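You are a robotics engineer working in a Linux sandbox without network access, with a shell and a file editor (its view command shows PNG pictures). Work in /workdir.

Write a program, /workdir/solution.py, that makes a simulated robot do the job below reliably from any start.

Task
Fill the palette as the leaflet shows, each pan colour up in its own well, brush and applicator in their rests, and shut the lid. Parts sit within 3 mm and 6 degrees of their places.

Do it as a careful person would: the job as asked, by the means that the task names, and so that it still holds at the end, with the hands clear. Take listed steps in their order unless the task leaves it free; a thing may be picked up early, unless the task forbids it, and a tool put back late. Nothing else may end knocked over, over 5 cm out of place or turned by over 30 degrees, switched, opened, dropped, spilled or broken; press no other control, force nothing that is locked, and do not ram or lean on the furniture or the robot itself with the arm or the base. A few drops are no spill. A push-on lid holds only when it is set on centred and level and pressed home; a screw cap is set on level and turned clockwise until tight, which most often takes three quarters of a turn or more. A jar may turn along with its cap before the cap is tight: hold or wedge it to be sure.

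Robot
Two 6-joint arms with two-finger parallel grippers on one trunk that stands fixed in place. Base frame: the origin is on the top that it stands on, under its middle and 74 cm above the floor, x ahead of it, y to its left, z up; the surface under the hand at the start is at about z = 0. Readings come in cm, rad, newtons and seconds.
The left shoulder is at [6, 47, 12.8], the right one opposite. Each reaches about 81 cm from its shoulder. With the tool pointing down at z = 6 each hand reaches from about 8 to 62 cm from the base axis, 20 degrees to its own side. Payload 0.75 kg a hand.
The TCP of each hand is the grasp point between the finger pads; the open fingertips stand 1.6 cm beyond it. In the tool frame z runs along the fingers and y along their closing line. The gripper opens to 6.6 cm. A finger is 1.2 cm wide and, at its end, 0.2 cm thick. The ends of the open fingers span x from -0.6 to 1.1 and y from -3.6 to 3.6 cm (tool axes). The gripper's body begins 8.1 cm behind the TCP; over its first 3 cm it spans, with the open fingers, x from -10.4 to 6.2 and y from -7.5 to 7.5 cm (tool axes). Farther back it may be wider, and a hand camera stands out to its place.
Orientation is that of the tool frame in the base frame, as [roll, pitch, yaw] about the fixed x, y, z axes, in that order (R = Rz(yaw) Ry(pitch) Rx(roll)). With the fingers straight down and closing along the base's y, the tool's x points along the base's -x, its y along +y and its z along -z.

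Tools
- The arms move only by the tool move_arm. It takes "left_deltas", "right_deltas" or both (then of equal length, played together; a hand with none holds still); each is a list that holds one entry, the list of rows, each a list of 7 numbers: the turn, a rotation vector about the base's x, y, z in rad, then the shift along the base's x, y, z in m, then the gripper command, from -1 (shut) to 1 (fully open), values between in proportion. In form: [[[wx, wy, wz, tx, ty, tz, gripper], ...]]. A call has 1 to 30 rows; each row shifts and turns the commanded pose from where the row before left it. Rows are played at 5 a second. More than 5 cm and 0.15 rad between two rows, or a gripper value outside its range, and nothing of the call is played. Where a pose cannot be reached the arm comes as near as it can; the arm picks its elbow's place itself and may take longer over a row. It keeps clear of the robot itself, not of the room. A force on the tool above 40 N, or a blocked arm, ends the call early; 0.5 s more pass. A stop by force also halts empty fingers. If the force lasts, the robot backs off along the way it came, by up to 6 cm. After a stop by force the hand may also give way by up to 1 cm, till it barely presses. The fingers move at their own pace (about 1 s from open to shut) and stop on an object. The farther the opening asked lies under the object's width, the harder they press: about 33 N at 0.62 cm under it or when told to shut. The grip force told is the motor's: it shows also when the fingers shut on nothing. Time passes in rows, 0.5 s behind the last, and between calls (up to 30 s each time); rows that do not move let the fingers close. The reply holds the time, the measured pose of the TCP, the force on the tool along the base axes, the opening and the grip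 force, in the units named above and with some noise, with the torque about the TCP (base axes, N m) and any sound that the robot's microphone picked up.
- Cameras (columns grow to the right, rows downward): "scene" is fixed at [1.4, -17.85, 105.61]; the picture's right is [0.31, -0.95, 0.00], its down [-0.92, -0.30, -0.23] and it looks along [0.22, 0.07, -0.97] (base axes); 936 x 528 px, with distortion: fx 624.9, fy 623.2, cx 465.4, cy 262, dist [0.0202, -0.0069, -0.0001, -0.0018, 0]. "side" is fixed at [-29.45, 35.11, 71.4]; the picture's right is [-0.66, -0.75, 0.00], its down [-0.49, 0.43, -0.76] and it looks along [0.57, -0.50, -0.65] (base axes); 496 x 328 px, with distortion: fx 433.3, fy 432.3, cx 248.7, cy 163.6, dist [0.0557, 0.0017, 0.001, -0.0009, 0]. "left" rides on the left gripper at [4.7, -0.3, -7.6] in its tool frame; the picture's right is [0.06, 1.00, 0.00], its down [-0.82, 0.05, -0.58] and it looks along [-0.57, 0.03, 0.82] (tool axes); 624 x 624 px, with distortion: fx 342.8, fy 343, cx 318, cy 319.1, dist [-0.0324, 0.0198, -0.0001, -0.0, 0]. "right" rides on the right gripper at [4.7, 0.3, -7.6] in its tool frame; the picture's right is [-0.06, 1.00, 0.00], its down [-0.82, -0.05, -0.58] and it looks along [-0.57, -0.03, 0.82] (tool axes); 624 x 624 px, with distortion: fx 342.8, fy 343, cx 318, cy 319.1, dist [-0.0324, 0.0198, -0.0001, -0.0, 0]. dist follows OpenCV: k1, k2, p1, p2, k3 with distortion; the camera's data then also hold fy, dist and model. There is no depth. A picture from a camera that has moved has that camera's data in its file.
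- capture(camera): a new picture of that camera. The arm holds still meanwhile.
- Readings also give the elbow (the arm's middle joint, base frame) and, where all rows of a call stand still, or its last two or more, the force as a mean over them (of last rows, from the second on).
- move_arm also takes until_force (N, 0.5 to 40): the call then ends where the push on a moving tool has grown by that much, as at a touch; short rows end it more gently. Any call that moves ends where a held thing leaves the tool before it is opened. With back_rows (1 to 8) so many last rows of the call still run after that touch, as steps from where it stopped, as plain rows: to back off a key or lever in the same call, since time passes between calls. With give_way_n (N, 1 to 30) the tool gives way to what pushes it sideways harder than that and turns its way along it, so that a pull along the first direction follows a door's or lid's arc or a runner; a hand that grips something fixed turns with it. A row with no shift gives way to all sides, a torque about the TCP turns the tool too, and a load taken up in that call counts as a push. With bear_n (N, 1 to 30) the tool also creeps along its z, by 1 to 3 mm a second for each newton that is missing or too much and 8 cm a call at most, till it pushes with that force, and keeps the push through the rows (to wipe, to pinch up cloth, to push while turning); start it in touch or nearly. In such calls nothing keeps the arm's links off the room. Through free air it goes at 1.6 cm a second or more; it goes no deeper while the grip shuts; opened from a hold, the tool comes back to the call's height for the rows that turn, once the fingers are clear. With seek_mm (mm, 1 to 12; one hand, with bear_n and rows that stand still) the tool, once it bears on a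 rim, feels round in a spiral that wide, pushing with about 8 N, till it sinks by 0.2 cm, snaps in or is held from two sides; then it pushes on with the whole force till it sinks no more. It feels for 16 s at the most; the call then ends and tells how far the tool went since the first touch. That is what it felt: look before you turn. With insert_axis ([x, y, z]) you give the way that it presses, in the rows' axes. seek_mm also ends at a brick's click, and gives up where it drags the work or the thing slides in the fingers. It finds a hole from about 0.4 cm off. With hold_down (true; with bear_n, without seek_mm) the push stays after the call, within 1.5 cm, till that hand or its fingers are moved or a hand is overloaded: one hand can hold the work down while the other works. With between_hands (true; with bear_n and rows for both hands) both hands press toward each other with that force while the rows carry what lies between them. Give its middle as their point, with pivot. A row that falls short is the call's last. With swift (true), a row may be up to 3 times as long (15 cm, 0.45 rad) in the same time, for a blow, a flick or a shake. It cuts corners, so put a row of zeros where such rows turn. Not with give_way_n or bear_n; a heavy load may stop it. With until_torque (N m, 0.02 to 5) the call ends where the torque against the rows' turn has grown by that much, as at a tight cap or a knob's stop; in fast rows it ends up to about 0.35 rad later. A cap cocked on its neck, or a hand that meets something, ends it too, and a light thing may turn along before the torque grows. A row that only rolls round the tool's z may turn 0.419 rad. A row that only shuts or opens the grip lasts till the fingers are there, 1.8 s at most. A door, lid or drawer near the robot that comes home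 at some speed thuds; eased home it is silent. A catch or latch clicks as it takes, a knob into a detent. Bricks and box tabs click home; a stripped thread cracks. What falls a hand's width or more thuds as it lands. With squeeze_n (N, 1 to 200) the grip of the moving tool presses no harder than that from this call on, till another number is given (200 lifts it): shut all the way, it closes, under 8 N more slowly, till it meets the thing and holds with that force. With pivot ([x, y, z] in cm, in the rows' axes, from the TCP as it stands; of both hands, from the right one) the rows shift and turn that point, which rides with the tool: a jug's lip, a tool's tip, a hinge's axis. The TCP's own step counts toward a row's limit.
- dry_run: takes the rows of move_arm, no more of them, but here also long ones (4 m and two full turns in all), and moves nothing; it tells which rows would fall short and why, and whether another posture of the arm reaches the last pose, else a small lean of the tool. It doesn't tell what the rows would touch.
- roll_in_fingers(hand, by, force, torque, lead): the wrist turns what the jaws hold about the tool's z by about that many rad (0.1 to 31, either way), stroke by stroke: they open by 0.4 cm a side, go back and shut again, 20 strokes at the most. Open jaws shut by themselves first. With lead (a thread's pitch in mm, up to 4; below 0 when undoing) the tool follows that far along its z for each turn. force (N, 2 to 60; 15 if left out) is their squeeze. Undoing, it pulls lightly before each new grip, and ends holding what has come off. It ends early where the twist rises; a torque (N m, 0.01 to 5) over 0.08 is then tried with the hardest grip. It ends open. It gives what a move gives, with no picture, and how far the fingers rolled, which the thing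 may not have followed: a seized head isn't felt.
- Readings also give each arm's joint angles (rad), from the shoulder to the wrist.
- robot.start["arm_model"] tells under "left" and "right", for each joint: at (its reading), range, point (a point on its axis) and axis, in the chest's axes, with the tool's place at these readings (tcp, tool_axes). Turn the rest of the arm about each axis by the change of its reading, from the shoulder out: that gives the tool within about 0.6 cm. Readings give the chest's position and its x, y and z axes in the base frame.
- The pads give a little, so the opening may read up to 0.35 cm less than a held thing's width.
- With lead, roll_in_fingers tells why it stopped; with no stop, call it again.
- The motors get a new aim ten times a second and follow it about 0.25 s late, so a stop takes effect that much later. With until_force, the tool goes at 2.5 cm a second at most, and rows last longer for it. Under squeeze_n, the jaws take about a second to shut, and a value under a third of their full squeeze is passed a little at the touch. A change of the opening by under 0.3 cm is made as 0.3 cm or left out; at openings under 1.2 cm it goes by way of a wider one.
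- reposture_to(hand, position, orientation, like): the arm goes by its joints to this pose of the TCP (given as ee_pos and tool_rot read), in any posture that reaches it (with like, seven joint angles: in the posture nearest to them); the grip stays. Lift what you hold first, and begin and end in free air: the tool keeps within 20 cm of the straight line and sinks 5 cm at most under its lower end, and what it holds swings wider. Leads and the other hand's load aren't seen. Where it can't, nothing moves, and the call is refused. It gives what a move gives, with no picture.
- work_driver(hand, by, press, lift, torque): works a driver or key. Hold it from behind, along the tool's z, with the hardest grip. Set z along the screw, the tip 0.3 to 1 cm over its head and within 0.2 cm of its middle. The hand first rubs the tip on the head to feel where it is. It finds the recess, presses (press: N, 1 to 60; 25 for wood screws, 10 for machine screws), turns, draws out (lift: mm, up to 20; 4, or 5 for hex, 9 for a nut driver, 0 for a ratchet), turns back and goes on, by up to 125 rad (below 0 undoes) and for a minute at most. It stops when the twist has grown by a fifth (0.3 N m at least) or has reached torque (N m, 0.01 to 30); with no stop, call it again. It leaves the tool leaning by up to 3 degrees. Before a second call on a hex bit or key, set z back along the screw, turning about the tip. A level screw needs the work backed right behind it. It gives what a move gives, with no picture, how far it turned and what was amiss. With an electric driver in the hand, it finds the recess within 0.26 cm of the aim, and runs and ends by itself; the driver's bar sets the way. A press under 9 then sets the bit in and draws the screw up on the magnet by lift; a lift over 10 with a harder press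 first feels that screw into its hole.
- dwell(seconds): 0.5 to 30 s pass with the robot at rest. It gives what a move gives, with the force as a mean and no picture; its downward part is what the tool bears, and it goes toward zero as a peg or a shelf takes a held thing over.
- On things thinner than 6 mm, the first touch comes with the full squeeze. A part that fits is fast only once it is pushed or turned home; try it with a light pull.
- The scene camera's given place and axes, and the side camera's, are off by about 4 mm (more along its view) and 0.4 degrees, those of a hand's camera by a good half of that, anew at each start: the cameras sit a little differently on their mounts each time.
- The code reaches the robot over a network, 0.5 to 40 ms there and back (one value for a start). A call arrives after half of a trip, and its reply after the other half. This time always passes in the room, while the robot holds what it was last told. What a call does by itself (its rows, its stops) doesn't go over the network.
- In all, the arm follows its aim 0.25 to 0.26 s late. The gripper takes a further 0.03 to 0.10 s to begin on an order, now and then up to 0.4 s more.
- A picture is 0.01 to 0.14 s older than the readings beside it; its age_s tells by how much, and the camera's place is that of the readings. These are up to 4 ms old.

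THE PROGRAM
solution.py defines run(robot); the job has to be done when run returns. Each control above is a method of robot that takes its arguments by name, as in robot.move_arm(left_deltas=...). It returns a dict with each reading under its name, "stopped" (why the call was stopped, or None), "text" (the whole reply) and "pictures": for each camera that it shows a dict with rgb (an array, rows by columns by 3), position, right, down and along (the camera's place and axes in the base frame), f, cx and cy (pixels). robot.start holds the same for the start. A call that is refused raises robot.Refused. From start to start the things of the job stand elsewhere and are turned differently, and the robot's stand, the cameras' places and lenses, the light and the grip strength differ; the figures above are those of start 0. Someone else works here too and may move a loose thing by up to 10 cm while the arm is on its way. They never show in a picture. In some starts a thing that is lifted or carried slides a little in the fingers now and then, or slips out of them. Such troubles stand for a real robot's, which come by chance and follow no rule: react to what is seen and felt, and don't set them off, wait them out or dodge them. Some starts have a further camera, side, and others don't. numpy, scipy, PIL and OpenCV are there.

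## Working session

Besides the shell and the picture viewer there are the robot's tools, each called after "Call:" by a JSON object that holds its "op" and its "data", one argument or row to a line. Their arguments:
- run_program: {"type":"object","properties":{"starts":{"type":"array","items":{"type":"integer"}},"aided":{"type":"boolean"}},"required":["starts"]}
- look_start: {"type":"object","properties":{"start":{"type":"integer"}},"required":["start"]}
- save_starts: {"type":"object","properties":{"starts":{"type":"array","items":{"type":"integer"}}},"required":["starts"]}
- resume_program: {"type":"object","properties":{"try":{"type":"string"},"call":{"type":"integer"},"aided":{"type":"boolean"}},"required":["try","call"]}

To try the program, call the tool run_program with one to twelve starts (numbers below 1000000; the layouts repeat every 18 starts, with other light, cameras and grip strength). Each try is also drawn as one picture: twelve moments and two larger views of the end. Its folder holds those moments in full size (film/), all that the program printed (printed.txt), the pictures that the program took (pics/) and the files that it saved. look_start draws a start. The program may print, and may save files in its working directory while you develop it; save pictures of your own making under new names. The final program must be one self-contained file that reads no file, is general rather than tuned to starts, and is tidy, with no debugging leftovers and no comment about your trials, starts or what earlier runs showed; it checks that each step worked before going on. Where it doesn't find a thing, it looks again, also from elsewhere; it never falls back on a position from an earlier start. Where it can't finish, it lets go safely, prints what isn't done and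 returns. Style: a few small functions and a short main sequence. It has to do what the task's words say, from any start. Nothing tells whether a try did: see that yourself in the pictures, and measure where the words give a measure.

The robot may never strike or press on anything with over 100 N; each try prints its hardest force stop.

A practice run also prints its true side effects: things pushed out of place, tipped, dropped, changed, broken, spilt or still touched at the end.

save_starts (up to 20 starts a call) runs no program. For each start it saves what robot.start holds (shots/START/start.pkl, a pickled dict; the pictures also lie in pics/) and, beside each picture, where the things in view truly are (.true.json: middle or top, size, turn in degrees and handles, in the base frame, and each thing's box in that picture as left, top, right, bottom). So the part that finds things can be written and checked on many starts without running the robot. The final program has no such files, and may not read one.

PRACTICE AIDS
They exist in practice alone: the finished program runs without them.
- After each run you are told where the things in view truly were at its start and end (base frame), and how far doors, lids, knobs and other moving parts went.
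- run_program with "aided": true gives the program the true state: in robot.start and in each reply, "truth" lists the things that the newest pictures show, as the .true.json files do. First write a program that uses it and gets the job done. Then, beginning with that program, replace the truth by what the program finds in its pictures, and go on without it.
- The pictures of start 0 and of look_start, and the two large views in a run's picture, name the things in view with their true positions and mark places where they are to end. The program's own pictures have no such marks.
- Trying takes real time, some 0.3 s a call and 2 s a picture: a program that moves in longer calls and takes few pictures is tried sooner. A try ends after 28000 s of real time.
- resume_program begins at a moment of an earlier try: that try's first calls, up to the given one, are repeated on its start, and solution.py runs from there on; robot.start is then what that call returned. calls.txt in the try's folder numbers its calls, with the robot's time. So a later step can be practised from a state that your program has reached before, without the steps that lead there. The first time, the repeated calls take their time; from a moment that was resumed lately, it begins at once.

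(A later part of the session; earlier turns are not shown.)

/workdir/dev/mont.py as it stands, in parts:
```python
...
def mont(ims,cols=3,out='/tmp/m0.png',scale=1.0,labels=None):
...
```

View /tmp/m0.png

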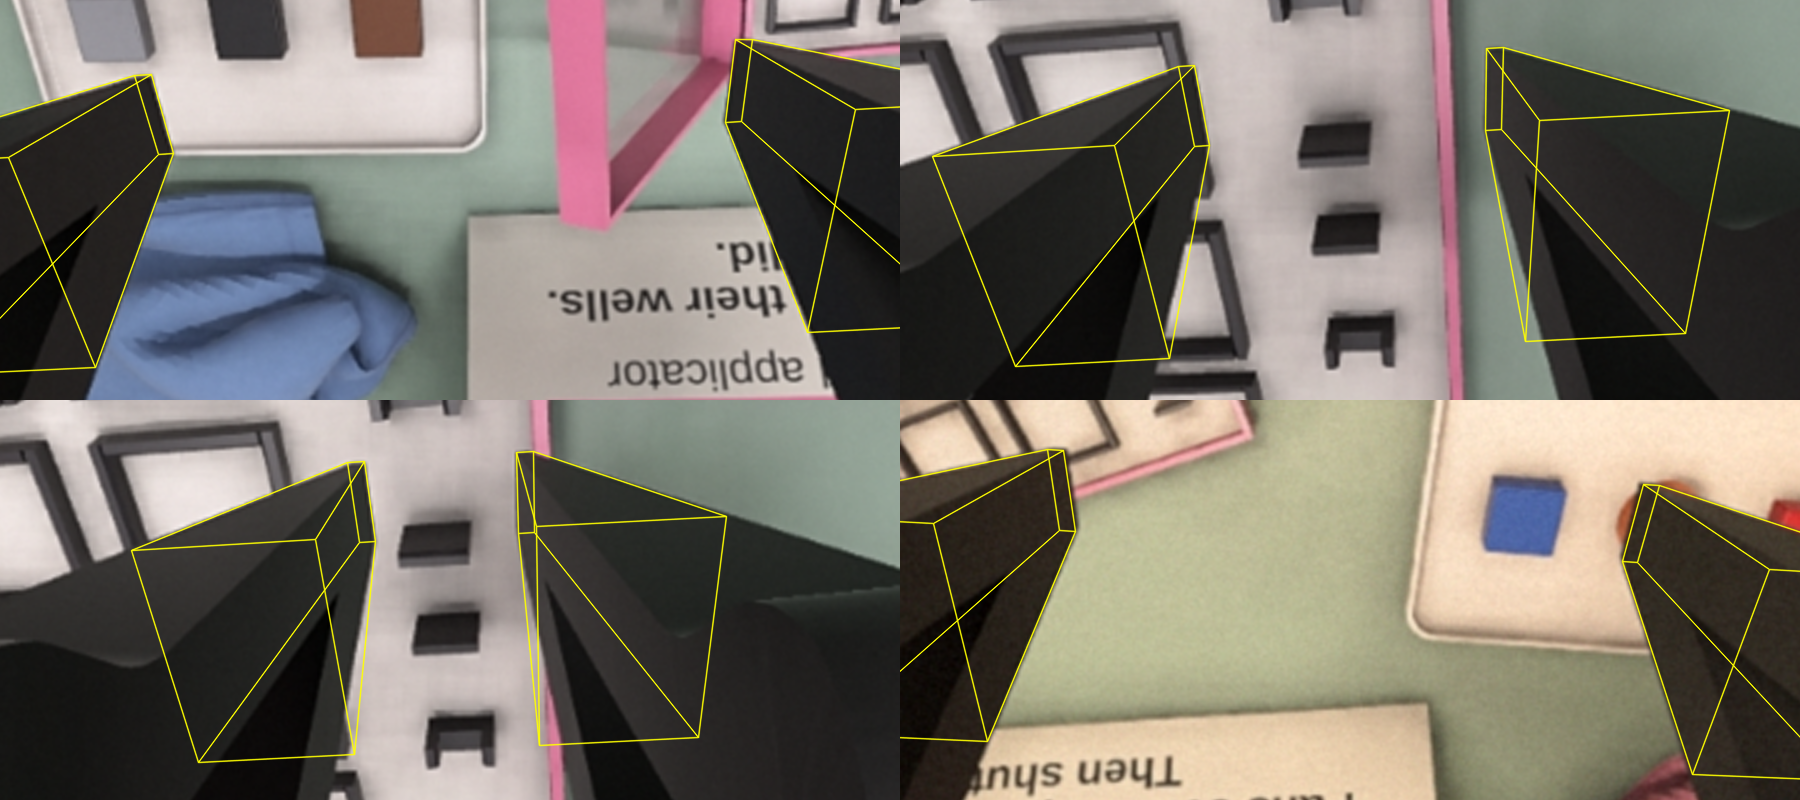

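```bash
cd /workdir; ls -la . dev runs; cat dev/base.py dev/cam.py dev/mont.py
```

```text
.:
total 36
drwxr-xr-x  7 agent agent 4096 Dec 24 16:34 .
drwxr-xr-x 22 root  root  4096 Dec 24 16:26 ..
drwxr-xr-x  2 agent agent 4096 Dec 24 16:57 dev
drwxr-xr-x  2 agent agent 4096 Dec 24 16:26 pics
drwxr-xr-x  6 agent agent 4096 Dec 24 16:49 runs
drwxr-xr-x 20 agent agent 4096 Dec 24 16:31 shots
-rw-r--r--  1 agent agent 5053 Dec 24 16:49 solution.py
drwxr-xr-x  3 agent agent 4096 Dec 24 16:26 start0

dev:
total 48
drwxr-xr-x 2 agent agent 4096 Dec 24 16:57 .
drwxr-xr-x 7 agent agent 4096 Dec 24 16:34 ..
-rw-r--r-- 1 agent agent 3394 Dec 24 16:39 ba.pkl
-rw-r--r-- 1 agent agent 6868 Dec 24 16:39 ba.py
-rw-r--r-- 1 agent agent 2285 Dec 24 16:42 base.py
-rw-r--r-- 1 agent agent  969 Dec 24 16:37 cam.py
-rw-r--r-- 1 agent agent 2863 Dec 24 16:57 fing.py
-rw-r--r-- 1 agent agent 1567 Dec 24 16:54 grip.py
-rw-r--r-- 1 agent agent 2502 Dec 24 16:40 kin.py
-rw-r--r-- 1 agent agent  690 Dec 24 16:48 lag.py
-rw-r--r-- 1 agent agent  878 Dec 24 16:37 mont.py

runs:
total 24
drwxr-xr-x 6 agent agent 4096 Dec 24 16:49 .
drwxr-xr-x 7 agent agent 4096 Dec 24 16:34 ..
drwxr-xr-x 3 agent agent 4096 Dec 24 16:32 002_start15
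drwxr-xr-x 4 agent agent 4096 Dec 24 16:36 003_start1
drwxr-xr-x 4 agent agent 4096 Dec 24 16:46 004_start1
drwxr-xr-x 4 agent agent 4096 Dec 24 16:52 005_start1
import time, pickle
import numpy as np, cv2
from scipy.spatial.transform import Rotation as Rot
np.set_printoptions(precision=2, suppress=True, linewidth=200)
DOWN = np.diag([-1., 1., -1.])
def rz(a): return Rot.from_euler('z', a, degrees=True).as_matrix()
def ry(a): return Rot.from_euler('y', a, degrees=True).as_matrix()
def rx(a): return Rot.from_euler('x', a, degrees=True).as_matrix()
class R_:
    def __init__(s, robot):
        s.robot = robot; s.moves = []; s.last = robot.start; s.log = []
        s.cmd = {h: s.pose(h) for h in ('left', 'right')}
        s.grip = {'left': 1., 'right': 1.}
    def pose(s, h):
        return np.array(s.last[h + '_ee_pos']), Rot.from_euler('xyz', s.last[h + '_tool_rot']).as_matrix()
    def go(s, h, p, R, g=None, step=3., hold=0, **kw):
        p0, R0 = s.cmd[h]; p = np.array(p, float)
        if g is not None: s.grip[h] = g
        w = Rot.from_matrix(R @ R0.T).as_rotvec(); d = p - p0
        n = int(max(1, np.ceil(np.linalg.norm(d) / step), np.ceil(np.linalg.norm(w) / .13)))
        rows = [list(w / n) + list(d / n / 100) + [s.grip[h]]] * n + [[0.] * 6 + [s.grip[h]]] * hold
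        t = time.time()
        for i in range(0, len(rows), 30):
            s.last = s.robot.move_arm(**{h + '_deltas': [rows[i:i + 30]]}, **kw)
        s.cmd[h] = (p, R)
        pm, Rm = s.pose(h)
        s.moves.append((h, p, R, s.grip[h], hold, {k: v for k, v in s.last.items() if k not in ('pictures','truth')}))
        print(h, 'cmd', p, 'err', pm - p, 'rot', np.degrees(Rot.from_matrix(Rm @ R.T).as_rotvec()), 'F', s.last[h + '_wrist_force'], 'gap', s.last[h+'_finger_gap'], s.last['stopped'], 't', s.last['time_s'], 'real %.1f' % (time.time() - t), list(s.last.get('pictures', {})))
    def snap(s, cam, tag=''):
        t = time.time()
        r = s.robot.capture(camera=cam)
        rec = {k: v for k, v in r.items() if k != 'pictures'}
        rec['pic'] = dict(r['pictures'][cam]); rec['cam'] = cam; rec['tag'] = tag
        rec['last'] = {k: v for k, v in s.last.items() if k != 'pictures'}
        s.log.append(rec)
        print('snap', len(s.log) - 1, cam, tag, 'real %.1f' % (time.time() - t))
        return r
    def save(s, name='log.pkl'):
        pickle.dump(s.log, open(name, 'wb')); pickle.dump(s.moves, open('moves.pkl', 'wb'))
import numpy as np, cv2
from scipy.spatial.transform import Rotation as Rot
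def rz(a): return Rot.from_euler('z', a, degrees=True).as_matrix()
def T_(R,p):
    T=np.eye(4); T[:3,:3]=R; T[:3,3]=p; return T
def camT(pic):
    R=np.array([pic['right'],pic['down'],pic['along']]).T
    U,_,V=np.linalg.svd(R)
    return T_(U@V,pic['position'])
def proj(pic,T,P):
    # T: camera pose in the frame of P
    Q=(P-T[:3,3])@T[:3,:3]
    z=np.maximum(Q[...,2],0.5)
    x=Q[...,0]/z; y=Q[...,1]/z
    k1,k2,p1,p2,k3=pic['dist']
    r2=np.minimum(x*x+y*y,2.5); s=1+k1*r2+k2*r2*r2
    xd=x*s+2*p1*x*y+p2*(r2+2*x*x); yd=y*s+p1*(r2+2*y*y)+2*p2*x*y
    return np.stack([pic['f']*xd+pic['cx'],pic['fy']*yd+pic['cy']],-1)
def rect(pic,T,x0,x1,y0,y1,z,res):
    xs=np.arange(x0,x1,1/res); ys=np.arange(y1,y0,-1/res)
    X,Y=np.meshgrid(xs,ys)
    uv=proj(pic,T,np.stack([X,Y,np.full_like(X,z)],-1)).astype(np.float32)
    return cv2.remap(pic['rgb'],uv[...,0],uv[...,1],cv2.INTER_CUBIC)
import sys,pickle,numpy as np,cv2
def mont(ims,cols=3,out='/tmp/m0.png',scale=1.0,labels=None):
    h=max(i.shape[0] for i in ims); w=max(i.shape[1] for i in ims)
    rows=(len(ims)+cols-1)//cols
    M=np.zeros((rows*h,cols*w,3),np.uint8)
    for k,i in enumerate(ims):
        i=np.ascontiguousarray(i)
        if labels: cv2.putText(i,str(labels[k]),(5,20),0,0.6,(255,0,0),2)
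        M[k//cols*h:k//cols*h+i.shape[0],k%cols*w:k%cols*w+i.shape[1]]=i
    if scale!=1: M=cv2.resize(M,None,fx=scale,fy=scale,interpolation=cv2.INTER_AREA if scale<1 else cv2.INTER_CUBIC)
    cv2.imwrite(out,M[:,:,::-1])
if __name__=='__main__':
    L=pickle.load(open(sys.argv[1],'rb'))
    idx=[int(a) for a in sys.argv[2].split(',')]
    mont([L[i]['pic']['rgb'].copy() for i in idx],cols=int(sys.argv[3]) if len(sys.argv)>3 else 3,labels=idx,scale=float(sys.argv[4]) if len(sys.argv)>4 else 1)
```

```bash
cd /workdir; cat dev/ba.py; cat dev/kin.py; cat solution.py
```

```text
from cam import *
from mont import mont
import pickle, sys
from scipy.optimize import least_squares
from scipy.ndimage import map_coordinates
np.set_printoptions(precision=3,suppress=True,linewidth=200)
P0=dict(z0=0.9,x0=-11.8,px=4.6,y1=4.45,y2=-0.3,a=1.6,b=1.8,h=0.5,xr=11.7,yr1=4.6,yr2=-0.65,ri=2.0,ro=2.25,hr=0.5,
 xc1=-6.9,xc2=7.0,yc=-4.95,co=2.8,cl=0.25,cw=0.75,ci=0.5,cf=0.4,ch=1.1,so=5.9,sl=0.12,sw=0.7,sh=1.1,X=15.2,Y=7.4,wt=0.3,wh=1.6)
def box(x0,x1,y0,y1,z0,z1):
    return np.array([[x0,y0,z0],[x1,y0,z0],[x1,y1,z0],[x0,y1,z0],[x0,y0,z1],[x1,y0,z1],[x1,y1,z1],[x0,y1,z1]])
def model(p):
    g=type('g',(),p); B=[]
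    for y in (g.y1,g.y2):
        for i in range(5):
            x=g.x0+i*g.px
            B+=[box(x-g.b,x-g.a,y-g.b,y+g.b,g.z0,g.z0+g.h),box(x+g.a,x+g.b,y-g.b,y+g.b,g.z0,g.z0+g.h),box(x-g.b,x+g.b,y-g.b,y-g.a,g.z0,g.z0+g.h),box(x-g.b,x+g.b,y+g.a,y+g.b,g.z0,g.z0+g.h)]
    for y in (g.yr1,g.yr2):
        for k in range(32):
            a0,a1=k*np.pi/16,(k+1)*np.pi/16
            q=[[g.xr+r*np.cos(a),y+r*np.sin(a)] for r,a in ((g.ri,a0),(g.ro,a0),(g.ro,a1),(g.ri,a1))]
            B.append(np.array([u+[z] for z in (g.z0,g.z0+g.hr) for u in q]))
    for xc in (g.xc1,g.xc2):
        for s in (-1,1):
            x=xc+s*g.co
            B+=[box(x-g.cl,x+g.cl,g.yc-g.cw,g.yc+g.cw,g.z0,g.z0+g.cf),box(x-g.cl,x+g.cl,g.yc-g.cw,g.yc-g.ci,g.z0,g.z0+g.ch),box(x-g.cl,x+g.cl,g.yc+g.ci,g.yc+g.cw,g.z0,g.z0+g.ch)]
            x=xc+s*g.so
            B.append(box(x-g.sl,x+g.sl,g.yc-g.sw,g.yc+g.sw,g.z0,g.z0+g.sh))
    W=[box(-g.X,-g.X+g.wt,-g.Y,g.Y,0,g.wh),box(g.X-g.wt,g.X,-g.Y,g.Y,0,g.wh),box(-g.X,g.X,-g.Y,-g.Y+g.wt,0,g.wh),box(-g.X,g.X,g.Y-g.wt,g.Y,0,g.wh)]
    return np.array(B),np.array(W)
FACES=np.array([[0,3,2,1],[4,5,6,7],[0,1,5,4],[1,2,6,5],[2,3,7,6],[3,0,4,7]])
EDG=[];ADJ=[]
for f in range(6):
    for g_ in range(f):
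        c=sorted(set(FACES[f])&set(FACES[g_]))
        if len(c)==2: EDG.append(c);ADJ.append([f,g_])
EDG=np.array(EDG);ADJ=np.array(ADJ)
def fill(m,pic,T,B,v):
    for b in B:
        if ((b-T[:3,3])@T[:3,2]).min()<1: continue
        cv2.fillConvexPoly(m,cv2.convexHull(np.round(proj(pic,T,b)*8).astype(np.int32)),v,shift=3)
def fingers():
    m=np.zeros((624,624),np.uint8)
    cv2.fillPoly(m,[np.array([[0,285],[196,236],[212,275],[100,624],[0,624]]),np.array([[624,272],[422,222],[410,262],[545,624],[624,624]])],1)
    return m
def samples(pic,T,B,W,occ,step=.25):
    eye=T[:3,3]
    F=B[:,FACES]; n=np.cross(F[:,:,1]-F[:,:,0],F[:,:,2]-F[:,:,0])
    front=((eye-F[:,:,0])*n).sum(-1)>0
    bi,ei=np.nonzero(front[:,ADJ[:,0]]!=front[:,ADJ[:,1]])
    A=B[bi,EDG[ei,0]];C=B[bi,EDG[ei,1]]
    k=np.maximum(1,np.round(np.linalg.norm(A-C,axis=1)/step)).astype(int)
    idx=np.repeat(np.arange(len(k)),k); t=np.concatenate([(np.arange(j)+.5)/j for j in k])
    bi,ei,A,C=bi[idx],ei[idx],A[idx],C[idx]
    P=A+t[:,None]*(C-A)
    uv=proj(pic,T,P); d=proj(pic,T,P+.01*(C-A))-uv
    nn=np.stack([d[:,1],-d[:,0]],1); nn/=np.linalg.norm(nn,axis=1,keepdims=True)+1e-9
    nn*=np.sign(((uv-proj(pic,T,B[bi].mean(1)))*nn).sum(1))[:,None]
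    m=np.zeros(pic['rgb'].shape[:2],np.uint8)
    m[:]=1; fill(m,pic,T,B,0); fill(m,pic,T,W,0); m[occ>0]=0
    ok=((P-eye)@T[:3,2]>2)
    for o in (1.6,3):
        for s in (-1.5,0,1.5):
            q=uv+o*nn+s*nn[:,::-1]*[1,-1]
            ok&=map_coordinates(m,q.T[::-1],order=0)>0
    return bi[ok],ei[ok],t[ok],uv[ok],nn[ok]
def gray(pic):
    return cv2.GaussianBlur(pic['rgb'].astype(np.float32).mean(2),(0,0),.7)
def search(G,uv,nn,r):
    o=np.arange(-r-1,r+1.01,.5)
    q=uv[:,None]+o[None,:,None]*nn[:,None]
    v=map_coordinates(G,[q[...,1],q[...,0]],order=1,mode='nearest')
    g=(v[:,2:]-v[:,:-2]); o=o[1:-1]
    k=np.clip((g*(1-.3*(o/r)**2)).argmax(1),1,len(o)-2); i=np.arange(len(k))
    a,b,c=g[i,k-1],g[i,k],g[i,k+1]
    off=o[k]+.5*np.clip(.5*(a-c)/np.minimum(a-2*b+c,-1e-6),-1,1)
    return uv+off[:,None]*nn,b>8
def upd(T,x):
    return T@T_(Rot.from_rotvec(x[:3]).as_matrix(),x[3:])
def pts(B,bi,ei,t): return B[bi,EDG[ei,0]]*(1-t[:,None])+B[bi,EDG[ei,1]]*t[:,None]
def coarse(pic,T,B,occ,R=70):
    G=gray(pic); D=np.log(cv2.GaussianBlur(G,(0,0),12)+10)-np.log(cv2.GaussianBlur(G,(0,0),1.5)+10); D[cv2.dilate(occ,np.ones((15,15)))>0]=0
    D=np.clip(D,-.3,.3)
    best=None
    for a in np.radians(np.arange(-6,6.1,2)):
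      for dz in (-.8,0,.8):
        T1=upd(T,np.array([0,0,a,0,0,dz]))
        m=np.zeros(G.shape,np.uint8); fill(m,pic,T1,B,1); m=m.astype(np.float32); m=cv2.GaussianBlur(m,(0,0),1.5)-cv2.GaussianBlur(m,(0,0),12)
        S=cv2.matchTemplate(np.pad(D,R),m,cv2.TM_CCORR)
        _,v,_,l=cv2.minMaxLoc(S)
        if best is None or v>best[0]: best=(v,T1,np.array(l)-R)
    v,T1,s=best
    # shift as a translation at the typical depth
    C=B.reshape(-1,3); uv=proj(pic,T1,C); z=(C-T1[:3,3])@T1[:3,2]; ok=(uv>0).all(1)&(uv<624).all(1)&(z>2)
    r=least_squares(lambda x:np.r_[(proj(pic,upd(T1,x),C[ok])-uv[ok]-s).ravel(),x*1],np.zeros(6))
    return upd(T1,r.x)
def track(pic,T,B,W,occ,rs=(10,8,6,4,3,2,2)):
    G=gray(pic)
    for r in rs:
        bi,ei,t,uv,nn=samples(pic,T,B,W,occ); m,ok=search(G,uv,nn,r)
        P=pts(B,bi,ei,t)[ok];m=m[ok];n=nn[ok]
        res=least_squares(lambda x:((proj(pic,upd(T,x),P)-m)*n).sum(1),np.zeros(6),loss='cauchy',f_scale=r/4,x_scale=[.01]*3+[.1]*3)
        T=upd(T,res.x)
    return T,(bi[ok],ei[ok],t[ok],m,n),res.fun
if __name__=='__main__':
    L=pickle.load(open('../runs/003_start1/log.pkl','rb'))
    PT=T_(rz(-175),[26.4,-16.6,0]); p=dict(P0); occ=fingers()
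    B,W=model(p); ids=list(range(1,17)); Ts={}
    for i in ids:
        pic=L[i]['pic']; T=coarse(pic,np.linalg.inv(PT)@camT(pic),B,occ); Ts[i],_,f=track(pic,T,B,W,occ)
        print(i,len(f),np.median(abs(f)))
    free=[k for k in p if k not in ('z0','x0','y1','px','X','Y','wt','wh')]
    for it in range(4):
        B,W=model(p); M={}
        for i in ids: Ts[i],M[i],f=track(L[i]['pic'],Ts[i],B,W,occ,(3,2) if it<2 else (2,))
        def fun(x):
            q=dict(p); q.update(zip(free,x)); B,_=model(q); out=[]
            for j,i in enumerate(ids):
                bi,ei,t,m,n=M[i]
                out.append(((proj(L[i]['pic'],upd(Ts[i],x[len(free)+1+6*j:][:6]),pts(B,bi,ei,t))-m)*n).sum(1)+x[len(free)])
            return np.concatenate(out)
        r=least_squares(fun,np.r_[[p[k] for k in free],np.zeros(1+6*len(ids))],loss='cauchy',f_scale=.5,x_scale='jac',max_nfev=8)
        p.update(zip(free,r.x))
        for j,i in enumerate(ids): Ts[i]=upd(Ts[i],r.x[len(free)+1+6*j:][:6])
        print({k:round(float(v),3) for k,v in p.items()},'bias',r.x[len(free)],np.median(abs(r.fun)),len(r.fun))
    pickle.dump((p,Ts),open('ba.pkl','wb'))
    for i in ids:
        Tr=camT(L[i]['pic']); Tt=PT@Ts[i]
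        print(i,L[i]['last']['right_ee_pos'],'dp',Tt[:3,3]-Tr[:3,3],'dR',np.degrees(Rot.from_matrix(Tt[:3,:3]@Tr[:3,:3].T).as_rotvec()))
from cam import *
import pickle
from scipy.optimize import least_squares
np.set_printoptions(precision=3,suppress=True,linewidth=200)
J=[0,1,3,4,5,6]
class Kin:
    def __init__(s,start,h):
        m=start['arm_model'][h]; c=np.array(start['chest position'])
        s.at=np.array(m['at'])[J]; s.pt=np.array(m['point'])[J]+[0,0,12.8]; s.ax=np.array(m['axis'])[J]; s.ax/=np.linalg.norm(s.ax,axis=1,keepdims=True)
        R=np.array(m['tool_axes']).T; U,_,V=np.linalg.svd(R)
        s.T0=T_(U@V,np.array(m['tcp'])+[0,0,12.8])
    def fk(s,q,full=False):
        T=np.eye(4); A=[];Pt=[]
        for a,p,d in zip(s.ax,s.pt,q-s.at):
            A.append(T[:3,:3]@a);Pt.append(T[:3,:3]@p+T[:3,3])
            R=Rot.from_rotvec(a*d).as_matrix(); T=T@T_(R,p-R@p)
        return (T@s.T0,np.array(A),np.array(Pt)) if full else T@s.T0
    def ik(s,Tg,q):
        q=q.copy()
        for _ in range(8):
            T,A,P=s.fk(q,True)
            Jm=np.vstack([np.cross(A,T[:3,3]-P).T,A.T])
            q+=np.linalg.solve(Jm,np.r_[Tg[:3,3]-T[:3,3],Rot.from_matrix(Tg[:3,:3]@T[:3,:3].T).as_rotvec()])
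        return q
def readT(r,h): return T_(Rot.from_euler('xyz',r[h+'_tool_rot']).as_matrix(),r[h+'_ee_pos'])
def vec(T): return np.r_[T[:3,3],np.degrees(Rot.from_matrix(T[:3,:3]).as_rotvec())]
if __name__=='__main__':
    L=pickle.load(open('../runs/003_start1/log.pkl','rb')); st=pickle.load(open('../shots/1/start.pkl','rb'))
    p,Ts=pickle.load(open('ba.pkl','rb')); K=Kin(st,'right'); Q={}
    for i in Ts:
        r=L[i]['last']; q=np.array(r['right_joint angles'])[J]; Tr=readT(r,'right'); Tc=camT(L[i]['pic'])
        M=np.linalg.inv(Tr)@Tc
        if i==1: M0=M
        print(i,'fk-read',vec(np.linalg.inv(Tr)@K.fk(q)),'mount',M[:3,3],vec(np.linalg.inv(M0)@M)[3:],q)
    M0[:3,3]=np.mean([(np.linalg.inv(readT(L[i]['last'],'right'))@camT(L[i]['pic']))[:3,3] for i in Ts],0)
    for i in Ts: Q[i]=K.ik(camT(L[i]['pic'])@np.linalg.inv(M0),np.array(L[i]['last']['right_joint angles'])[J])
    def fun(x):
        PT=T_(rz(-175+x[0]),[26.4+x[1],-16.6+x[2],x[3]]); M=M0@T_(Rot.from_rotvec(np.radians(x[4:7])).as_matrix(),x[7:10]); out=[]
        for i in Ts:
            Tp=K.fk(Q[i]+np.radians(x[10:16]))@M; Tt=PT@Ts[i]
            out.append(np.r_[Tt[:3,3]-Tp[:3,3],.2*np.degrees(Rot.from_matrix(Tt[:3,:3]@Tp[:3,:3].T).as_rotvec())])
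        return np.r_[np.ravel(out),x[4:7]*.1,x[7:10]*.1,x[10:]*.01,x[:4]*.05]
    r=least_squares(fun,np.zeros(16)); print(r.x); print(r.fun[:96].reshape(-1,6)*[1,1,1,5,5,5])
import time, pickle
import numpy as np, cv2
from scipy.spatial.transform import Rotation as Rot
np.set_printoptions(precision=2, suppress=True, linewidth=200)
DOWN = np.diag([-1., 1., -1.])
def rz(a): return Rot.from_euler('z', a, degrees=True).as_matrix()
def ry(a): return Rot.from_euler('y', a, degrees=True).as_matrix()
def rx(a): return Rot.from_euler('x', a, degrees=True).as_matrix()
class R_:
    def __init__(s, robot):
        s.robot = robot; s.moves = []; s.last = robot.start; s.log = []
        s.cmd = {h: s.pose(h) for h in ('left', 'right')}
        s.grip = {'left': 1., 'right': 1.}
    def pose(s, h):
        return np.array(s.last[h + '_ee_pos']), Rot.from_euler('xyz', s.last[h + '_tool_rot']).as_matrix()
    def go(s, h, p, R, g=None, step=3., hold=0, **kw):
        p0, R0 = s.cmd[h]; p = np.array(p, float)
        if g is not None: s.grip[h] = g
        w = Rot.from_matrix(R @ R0.T).as_rotvec(); d = p - p0
        n = int(max(1, np.ceil(np.linalg.norm(d) / step), np.ceil(np.linalg.norm(w) / .13)))
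        rows = [list(w / n) + list(d / n / 100) + [s.grip[h]]] * n + [[0.] * 6 + [s.grip[h]]] * hold
        t = time.time()
        for i in range(0, len(rows), 30):
            s.last = s.robot.move_arm(**{h + '_deltas': [rows[i:i + 30]]}, **kw)
        s.cmd[h] = (p, R)
        pm, Rm = s.pose(h)
        s.moves.append((h, p, R, s.grip[h], hold, {k: v for k, v in s.last.items() if k not in ('pictures','truth')}))
        print(h, 'cmd', p, 'err', pm - p, 'rot', np.degrees(Rot.from_matrix(Rm @ R.T).as_rotvec()), 'F', s.last[h + '_wrist_force'], 'gap', s.last[h+'_finger_gap'], s.last['stopped'], 't', s.last['time_s'], 'real %.1f' % (time.time() - t), list(s.last.get('pictures', {})))
    def snap(s, cam, tag=''):
        t = time.time()
        r = s.robot.capture(camera=cam)
        rec = {k: v for k, v in r.items() if k != 'pictures'}
        rec['pic'] = dict(r['pictures'][cam]); rec['cam'] = cam; rec['tag'] = tag
        rec['last'] = {k: v for k, v in s.last.items() if k != 'pictures'}
        s.log.append(rec)
        print('snap', len(s.log) - 1, cam, tag, 'real %.1f' % (time.time() - t))
        return r
    def save(s, name='log.pkl'):
        pickle.dump(s.log, open(name, 'wb')); pickle.dump(s.moves, open('moves.pkl', 'wb'))
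def run(robot):
    r = R_(robot)
    r.go('left', [28, 10, 22], DOWN)
    r.go('left', [28, 40, 28], DOWN)
    r.go('right', [28, -12, 25], DOWN)
    p = np.array([28, -12, 8.]); er = np.array([22, 35, 0.]); er /= np.linalg.norm(er); et = np.cross([0, 0, 1], er)
    r.go('right', p, DOWN)
    for k in range(5): r.go('right', p, DOWN, hold=4 * (k > 2))
    for d, n in ((er * .1, 10), (er * -.1, 12), (et * .1, 8), (et * -.1, 12), ([0, 0, -.1], 12), ([0, 0, .1], 14), ([0, 0, -.3], 10)):
        for k in range(n):
            p = p + d; r.go('right', p, DOWN)
    r.go('right', [28, -12, 25], DOWN)
    H = ry(-90) @ DOWN
    r.go('right', [30, -30, 40], DOWN)
    r.go('right', [22, -22, 60], rz(45) @ H); r.snap('scene')
    r.go('right', [22, -22, 60], rz(45) @ rx(90) @ H); r.snap('scene')
    r.go('right', [22, -22, 60], rz(45) @ H)
    r.go('right', [33, -30, 35], DOWN, g=.5)
    for yaw in (0, 10):
        r.go('right', [36, -15, 28], rz(yaw) @ ry(-40) @ DOWN); r.snap('right')
    r.go('right', [36, -15, 34], rz(180 - 45) @ DOWN); r.snap('right')
    r.go('right', [33, -30, 30], DOWN)
    r.go('right', [31, -50, 22], DOWN)
    Rg = rz(-2.5) @ DOWN
    r.go('right', [31, -50.9, 6], Rg); r.snap('right')
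    r.go('right', [31, -50.9, 2.9], Rg, step=1.); r.snap('right')
    r.go('right', [31, -50.9, 2.9], Rg, g=-1., squeeze_n=15); r.snap('right')
    r.go('right', [31, -50, 24], Rg); r.snap('right')
    r.go('right', [30, -30, 35], Rg)
    r.go('right', [22, -22, 64], rz(45) @ ry(-130) @ DOWN); r.snap('scene')
    r.go('right', [30, -30, 35], Rg)
    r.go('right', [31, -50, 24], Rg)
    r.go('right', [31, -50.9, 3.1], Rg)
    r.go('right', [31, -50.9, 3.1], Rg, g=.5)
    r.go('right', [31, -50, 22], Rg)
    r.go('right', [24, -44.5, 22], rz(-90) @ DOWN, g=-.2); r.snap('right')
    r.go('right', [24, -44.5, 8], rz(-90) @ DOWN); r.snap('right')
    r.go('right', [24, -44.5, 4.5], rz(-90) @ DOWN); r.snap('right')
    r.go('right', [24, -44.5, 24], rz(-90) @ DOWN, g=-1.)
    # lid
    P = np.array([26.4, -16.6, 0]); ey = rz(-175) @ [0, 1, 0]; Rl = rz(5) @ DOWN
    r.go('right', P + 20 * ey + [0, 0, 22], Rl)
    r.go('right', P + 20 * ey + [0, 0, 13], Rl)
    for y, z in ((17, 13), (15, 13), (13, 13), (11, 13.5), (9, 14), (7, 14.5), (5, 14.5), (3, 14), (1, 13), (-1, 11), (-3, 8), (-4, 6.5), (-4, 5.5)):
        r.go('right', P + y * ey + [0, 0, z], Rl, step=1.)
        c = r.snap('scene')
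        print([(t['name'], t.get('now'), t['centre']) for t in c['truth'] if 'palette' in t['name']] if isinstance(c['truth'], list) else c['truth'])
        if 'sound' in r.last['text'] or 'heard' in r.last['text']: print(r.last['text'][-300:])
    r.go('right', P - 4 * ey + [0, 0, 3.5], Rl, step=.3, until_force=12); print(r.last)
    r.save()
```

View /workdir/start0/pics/000_scene.png

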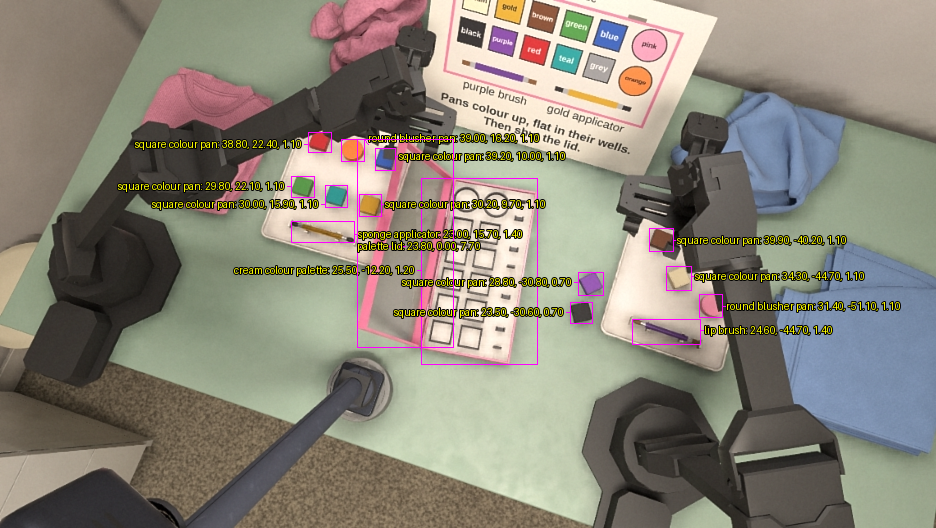

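```bash
cd /workdir/dev; python mont.py ../runs/005_start1/log.pkl 2,5,6,7,8,10,11,12,3 3 0.8; python -c "
import json;print(json.dumps(json.load(open('../shots/1/pics/000_scene.true.json')))[:3500])" ; ls ../shots/1 ../shots/1/pics
```

```text
{"time_s": 0.0, "things": [{"name": "cream colour palette", "centre": [26.4, -16.6, 1.2], "size": [30.4, 14.8, 2.3], "yaw": -175.0, "tilt": 0, "foot_top_z": [0.0, 2.3], "box": [420, 209, 545, 417]}, {"name": "square colour pan", "centre": [32.7, -41.6, 1.1], "size": [3.0, 3.0, 1.4], "yaw": -45.0, "tilt": 0, "foot_top_z": [0.4, 1.8], "box": [644, 288, 673, 317]}, {"name": "square colour pan", "centre": [30.9, 8.4, 1.1], "size": [3.0, 3.0, 1.4], "yaw": -90.0, "tilt": 0, "foot_top_z": [0.4, 1.8], "box": [319, 235, 344, 260]}, {"name": "square colour pan", "centre": [40.0, -38.3, 1.1], "size": [3.0, 3.0, 1.4], "yaw": -90.0, "tilt": 0, "foot_top_z": [0.4, 1.8], "box": [631, 241, 655, 265]}, {"name": "square colour pan", "centre": [30.7, 20.8, 1.1], "size": [3.0, 3.0, 1.4], "yaw": -90.0, "tilt": 0, "foot_top_z": [0.4, 1.8], "box": [240, 220, 267, 244]}, {"name": "square colour pan", "centre": [39.9, 8.5, 1.1], "size": [3.0, 3.0, 1.4], "yaw": -90.0, "tilt": 0, "foot_top_z": [0.4, 1.8]}, {"name": "square colour pan", "centre": [40.0, -44.5, 1.1], "size": [3.0, 3.0, 1.4], "yaw": -90.0, "tilt": 0, "foot_top_z": [0.4, 1.8], "box": [671, 249, 696, 273]}, {"name": "square colour pan", "centre": [27.8, -36.9, 1.1], "size": [3.0, 3.0, 1.4], "yaw": -89.0, "tilt": 0, "foot_top_z": [0.4, 1.8], "box": [610, 314, 635, 340]}, {"name": "square colour pan", "centre": [39.7, 20.9, 1.1], "size": [3.0, 3.0, 1.4], "yaw": -90.0, "tilt": 0, "foot_top_z": [0.4, 1.8]}, {"name": "square colour pan", "centre": [30.8, 14.6, 1.1], "size": [3.0, 3.0, 1.4], "yaw": -90.0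, "tilt": 0, "foot_top_z": [0.4, 1.8], "box": [279, 228, 305, 251]}, {"name": "square colour pan", "centre": [40.0, -50.7, 1.1], "size": [3.0, 3.0, 1.4], "yaw": -90.0, "tilt": 0, "foot_top_z": [0.4, 1.8], "box": [712, 258, 728, 281]}, {"name": "round blusher pan", "centre": [31.0, -50.7, 1.1], "size": [3.8, 3.8, 1.4], "yaw": -90.0, "tilt": 0, "foot_top_z": [0.4, 1.8], "box": [705, 312, 733, 339]}, {"name": "round blusher pan", "centre": [39.8, 14.7, 1.1], "size": [3.8, 3.8, 1.4], "yaw": -90.0, "tilt": 0, "foot_top_z": [0.4, 1.8]}, {"name": "lip brush", "centre": [24.1, -44.5, 1.4], "size": [11.2, 0.9, 0.9], "yaw": -90.0, "tilt": 9, "foot_top_z": [0.9, 2.0], "box": [632, 352, 711, 372]}, {"name": "sponge applicator", "centre": [23.9, 14.6, 1.4], "size": [11.2, 0.9, 0.9], "yaw": -90.0, "tilt": 9, "foot_top_z": [0.9, 2.0], "box": [242, 271, 315, 290]}, {"name": "palette lid", "centre": [27.4, -28.8, 7.7], "handles": [[27.7, -32.6, 14.7]], "moves": "turns", "axis": [1.0, 0.08, 0.0], "pivot": [27.0, -24.1, 1.6], "now": 118.7, "shut_open": [0.0, 120.0], "box": [526, 188, 615, 418]}]}
../shots/1:
pics
start.pkl

../shots/1/pics:
000_left.json
000_left.png
000_left.true.json
000_right.json
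000_right.png
000_right.true.json
000_scene.json
000_scene.png
000_scene.true.json
000_side.json
000_side.png
000_side.true.json
```

View /tmp/m0.png

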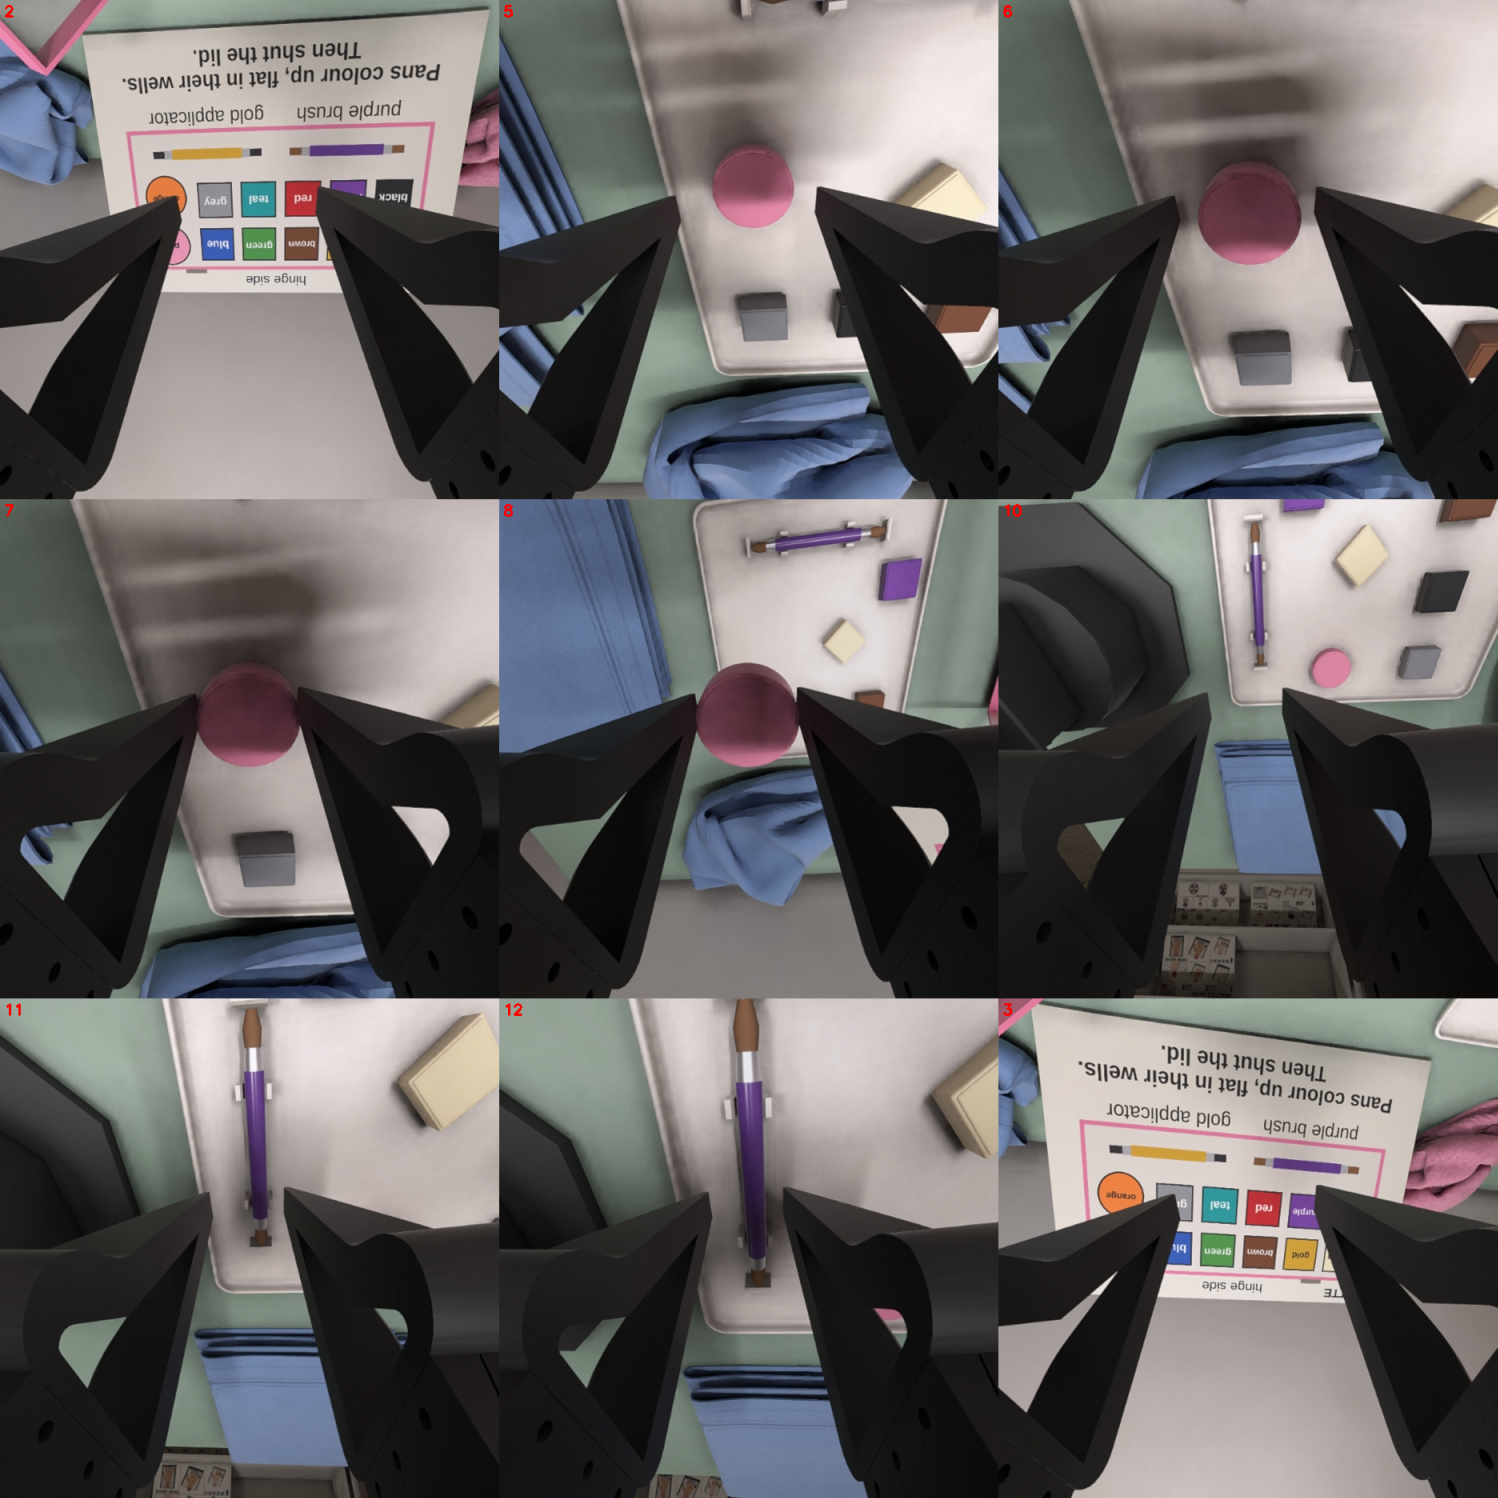

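```bash
cd /workdir/dev; cat > /tmp/a.py <<'E'
import pickle,sys; sys.path.insert(0,'.')
from mont import *
ims=[pickle.load(open(f'../shots/{i}/start.pkl','rb'))['pictures']['side']['rgb'].copy() for i in (0,1,4,9,13,16)]
ims=[cv2.resize(i,(660,int(660*i.shape[0]/i.shape[1]))) for i in ims]
mont(ims,2,'/tmp/m0.png',labels=(0,1,4,9,13,16))
L=pickle.load(open('../runs/005_start1/log.pkl','rb'));K=pickle.load(open('../runs/004_start1/log.pkl','rb'))
c=lambda L,i,x,y:cv2.resize(L[i]['pic']['rgb'][y:y+170,x:x+170],None,fx=3,fy=3,interpolation=cv2.INTER_CUBIC)
mont([c(L,11,454,10),c(L,7,225,190),c(K,9,225,190),c(K,11,225,190),c(L,12,230,0),c(L,12,240,220)],3,'/tmp/m1.png')
E
python /tmp/a.py
```

```text
(no output)
```

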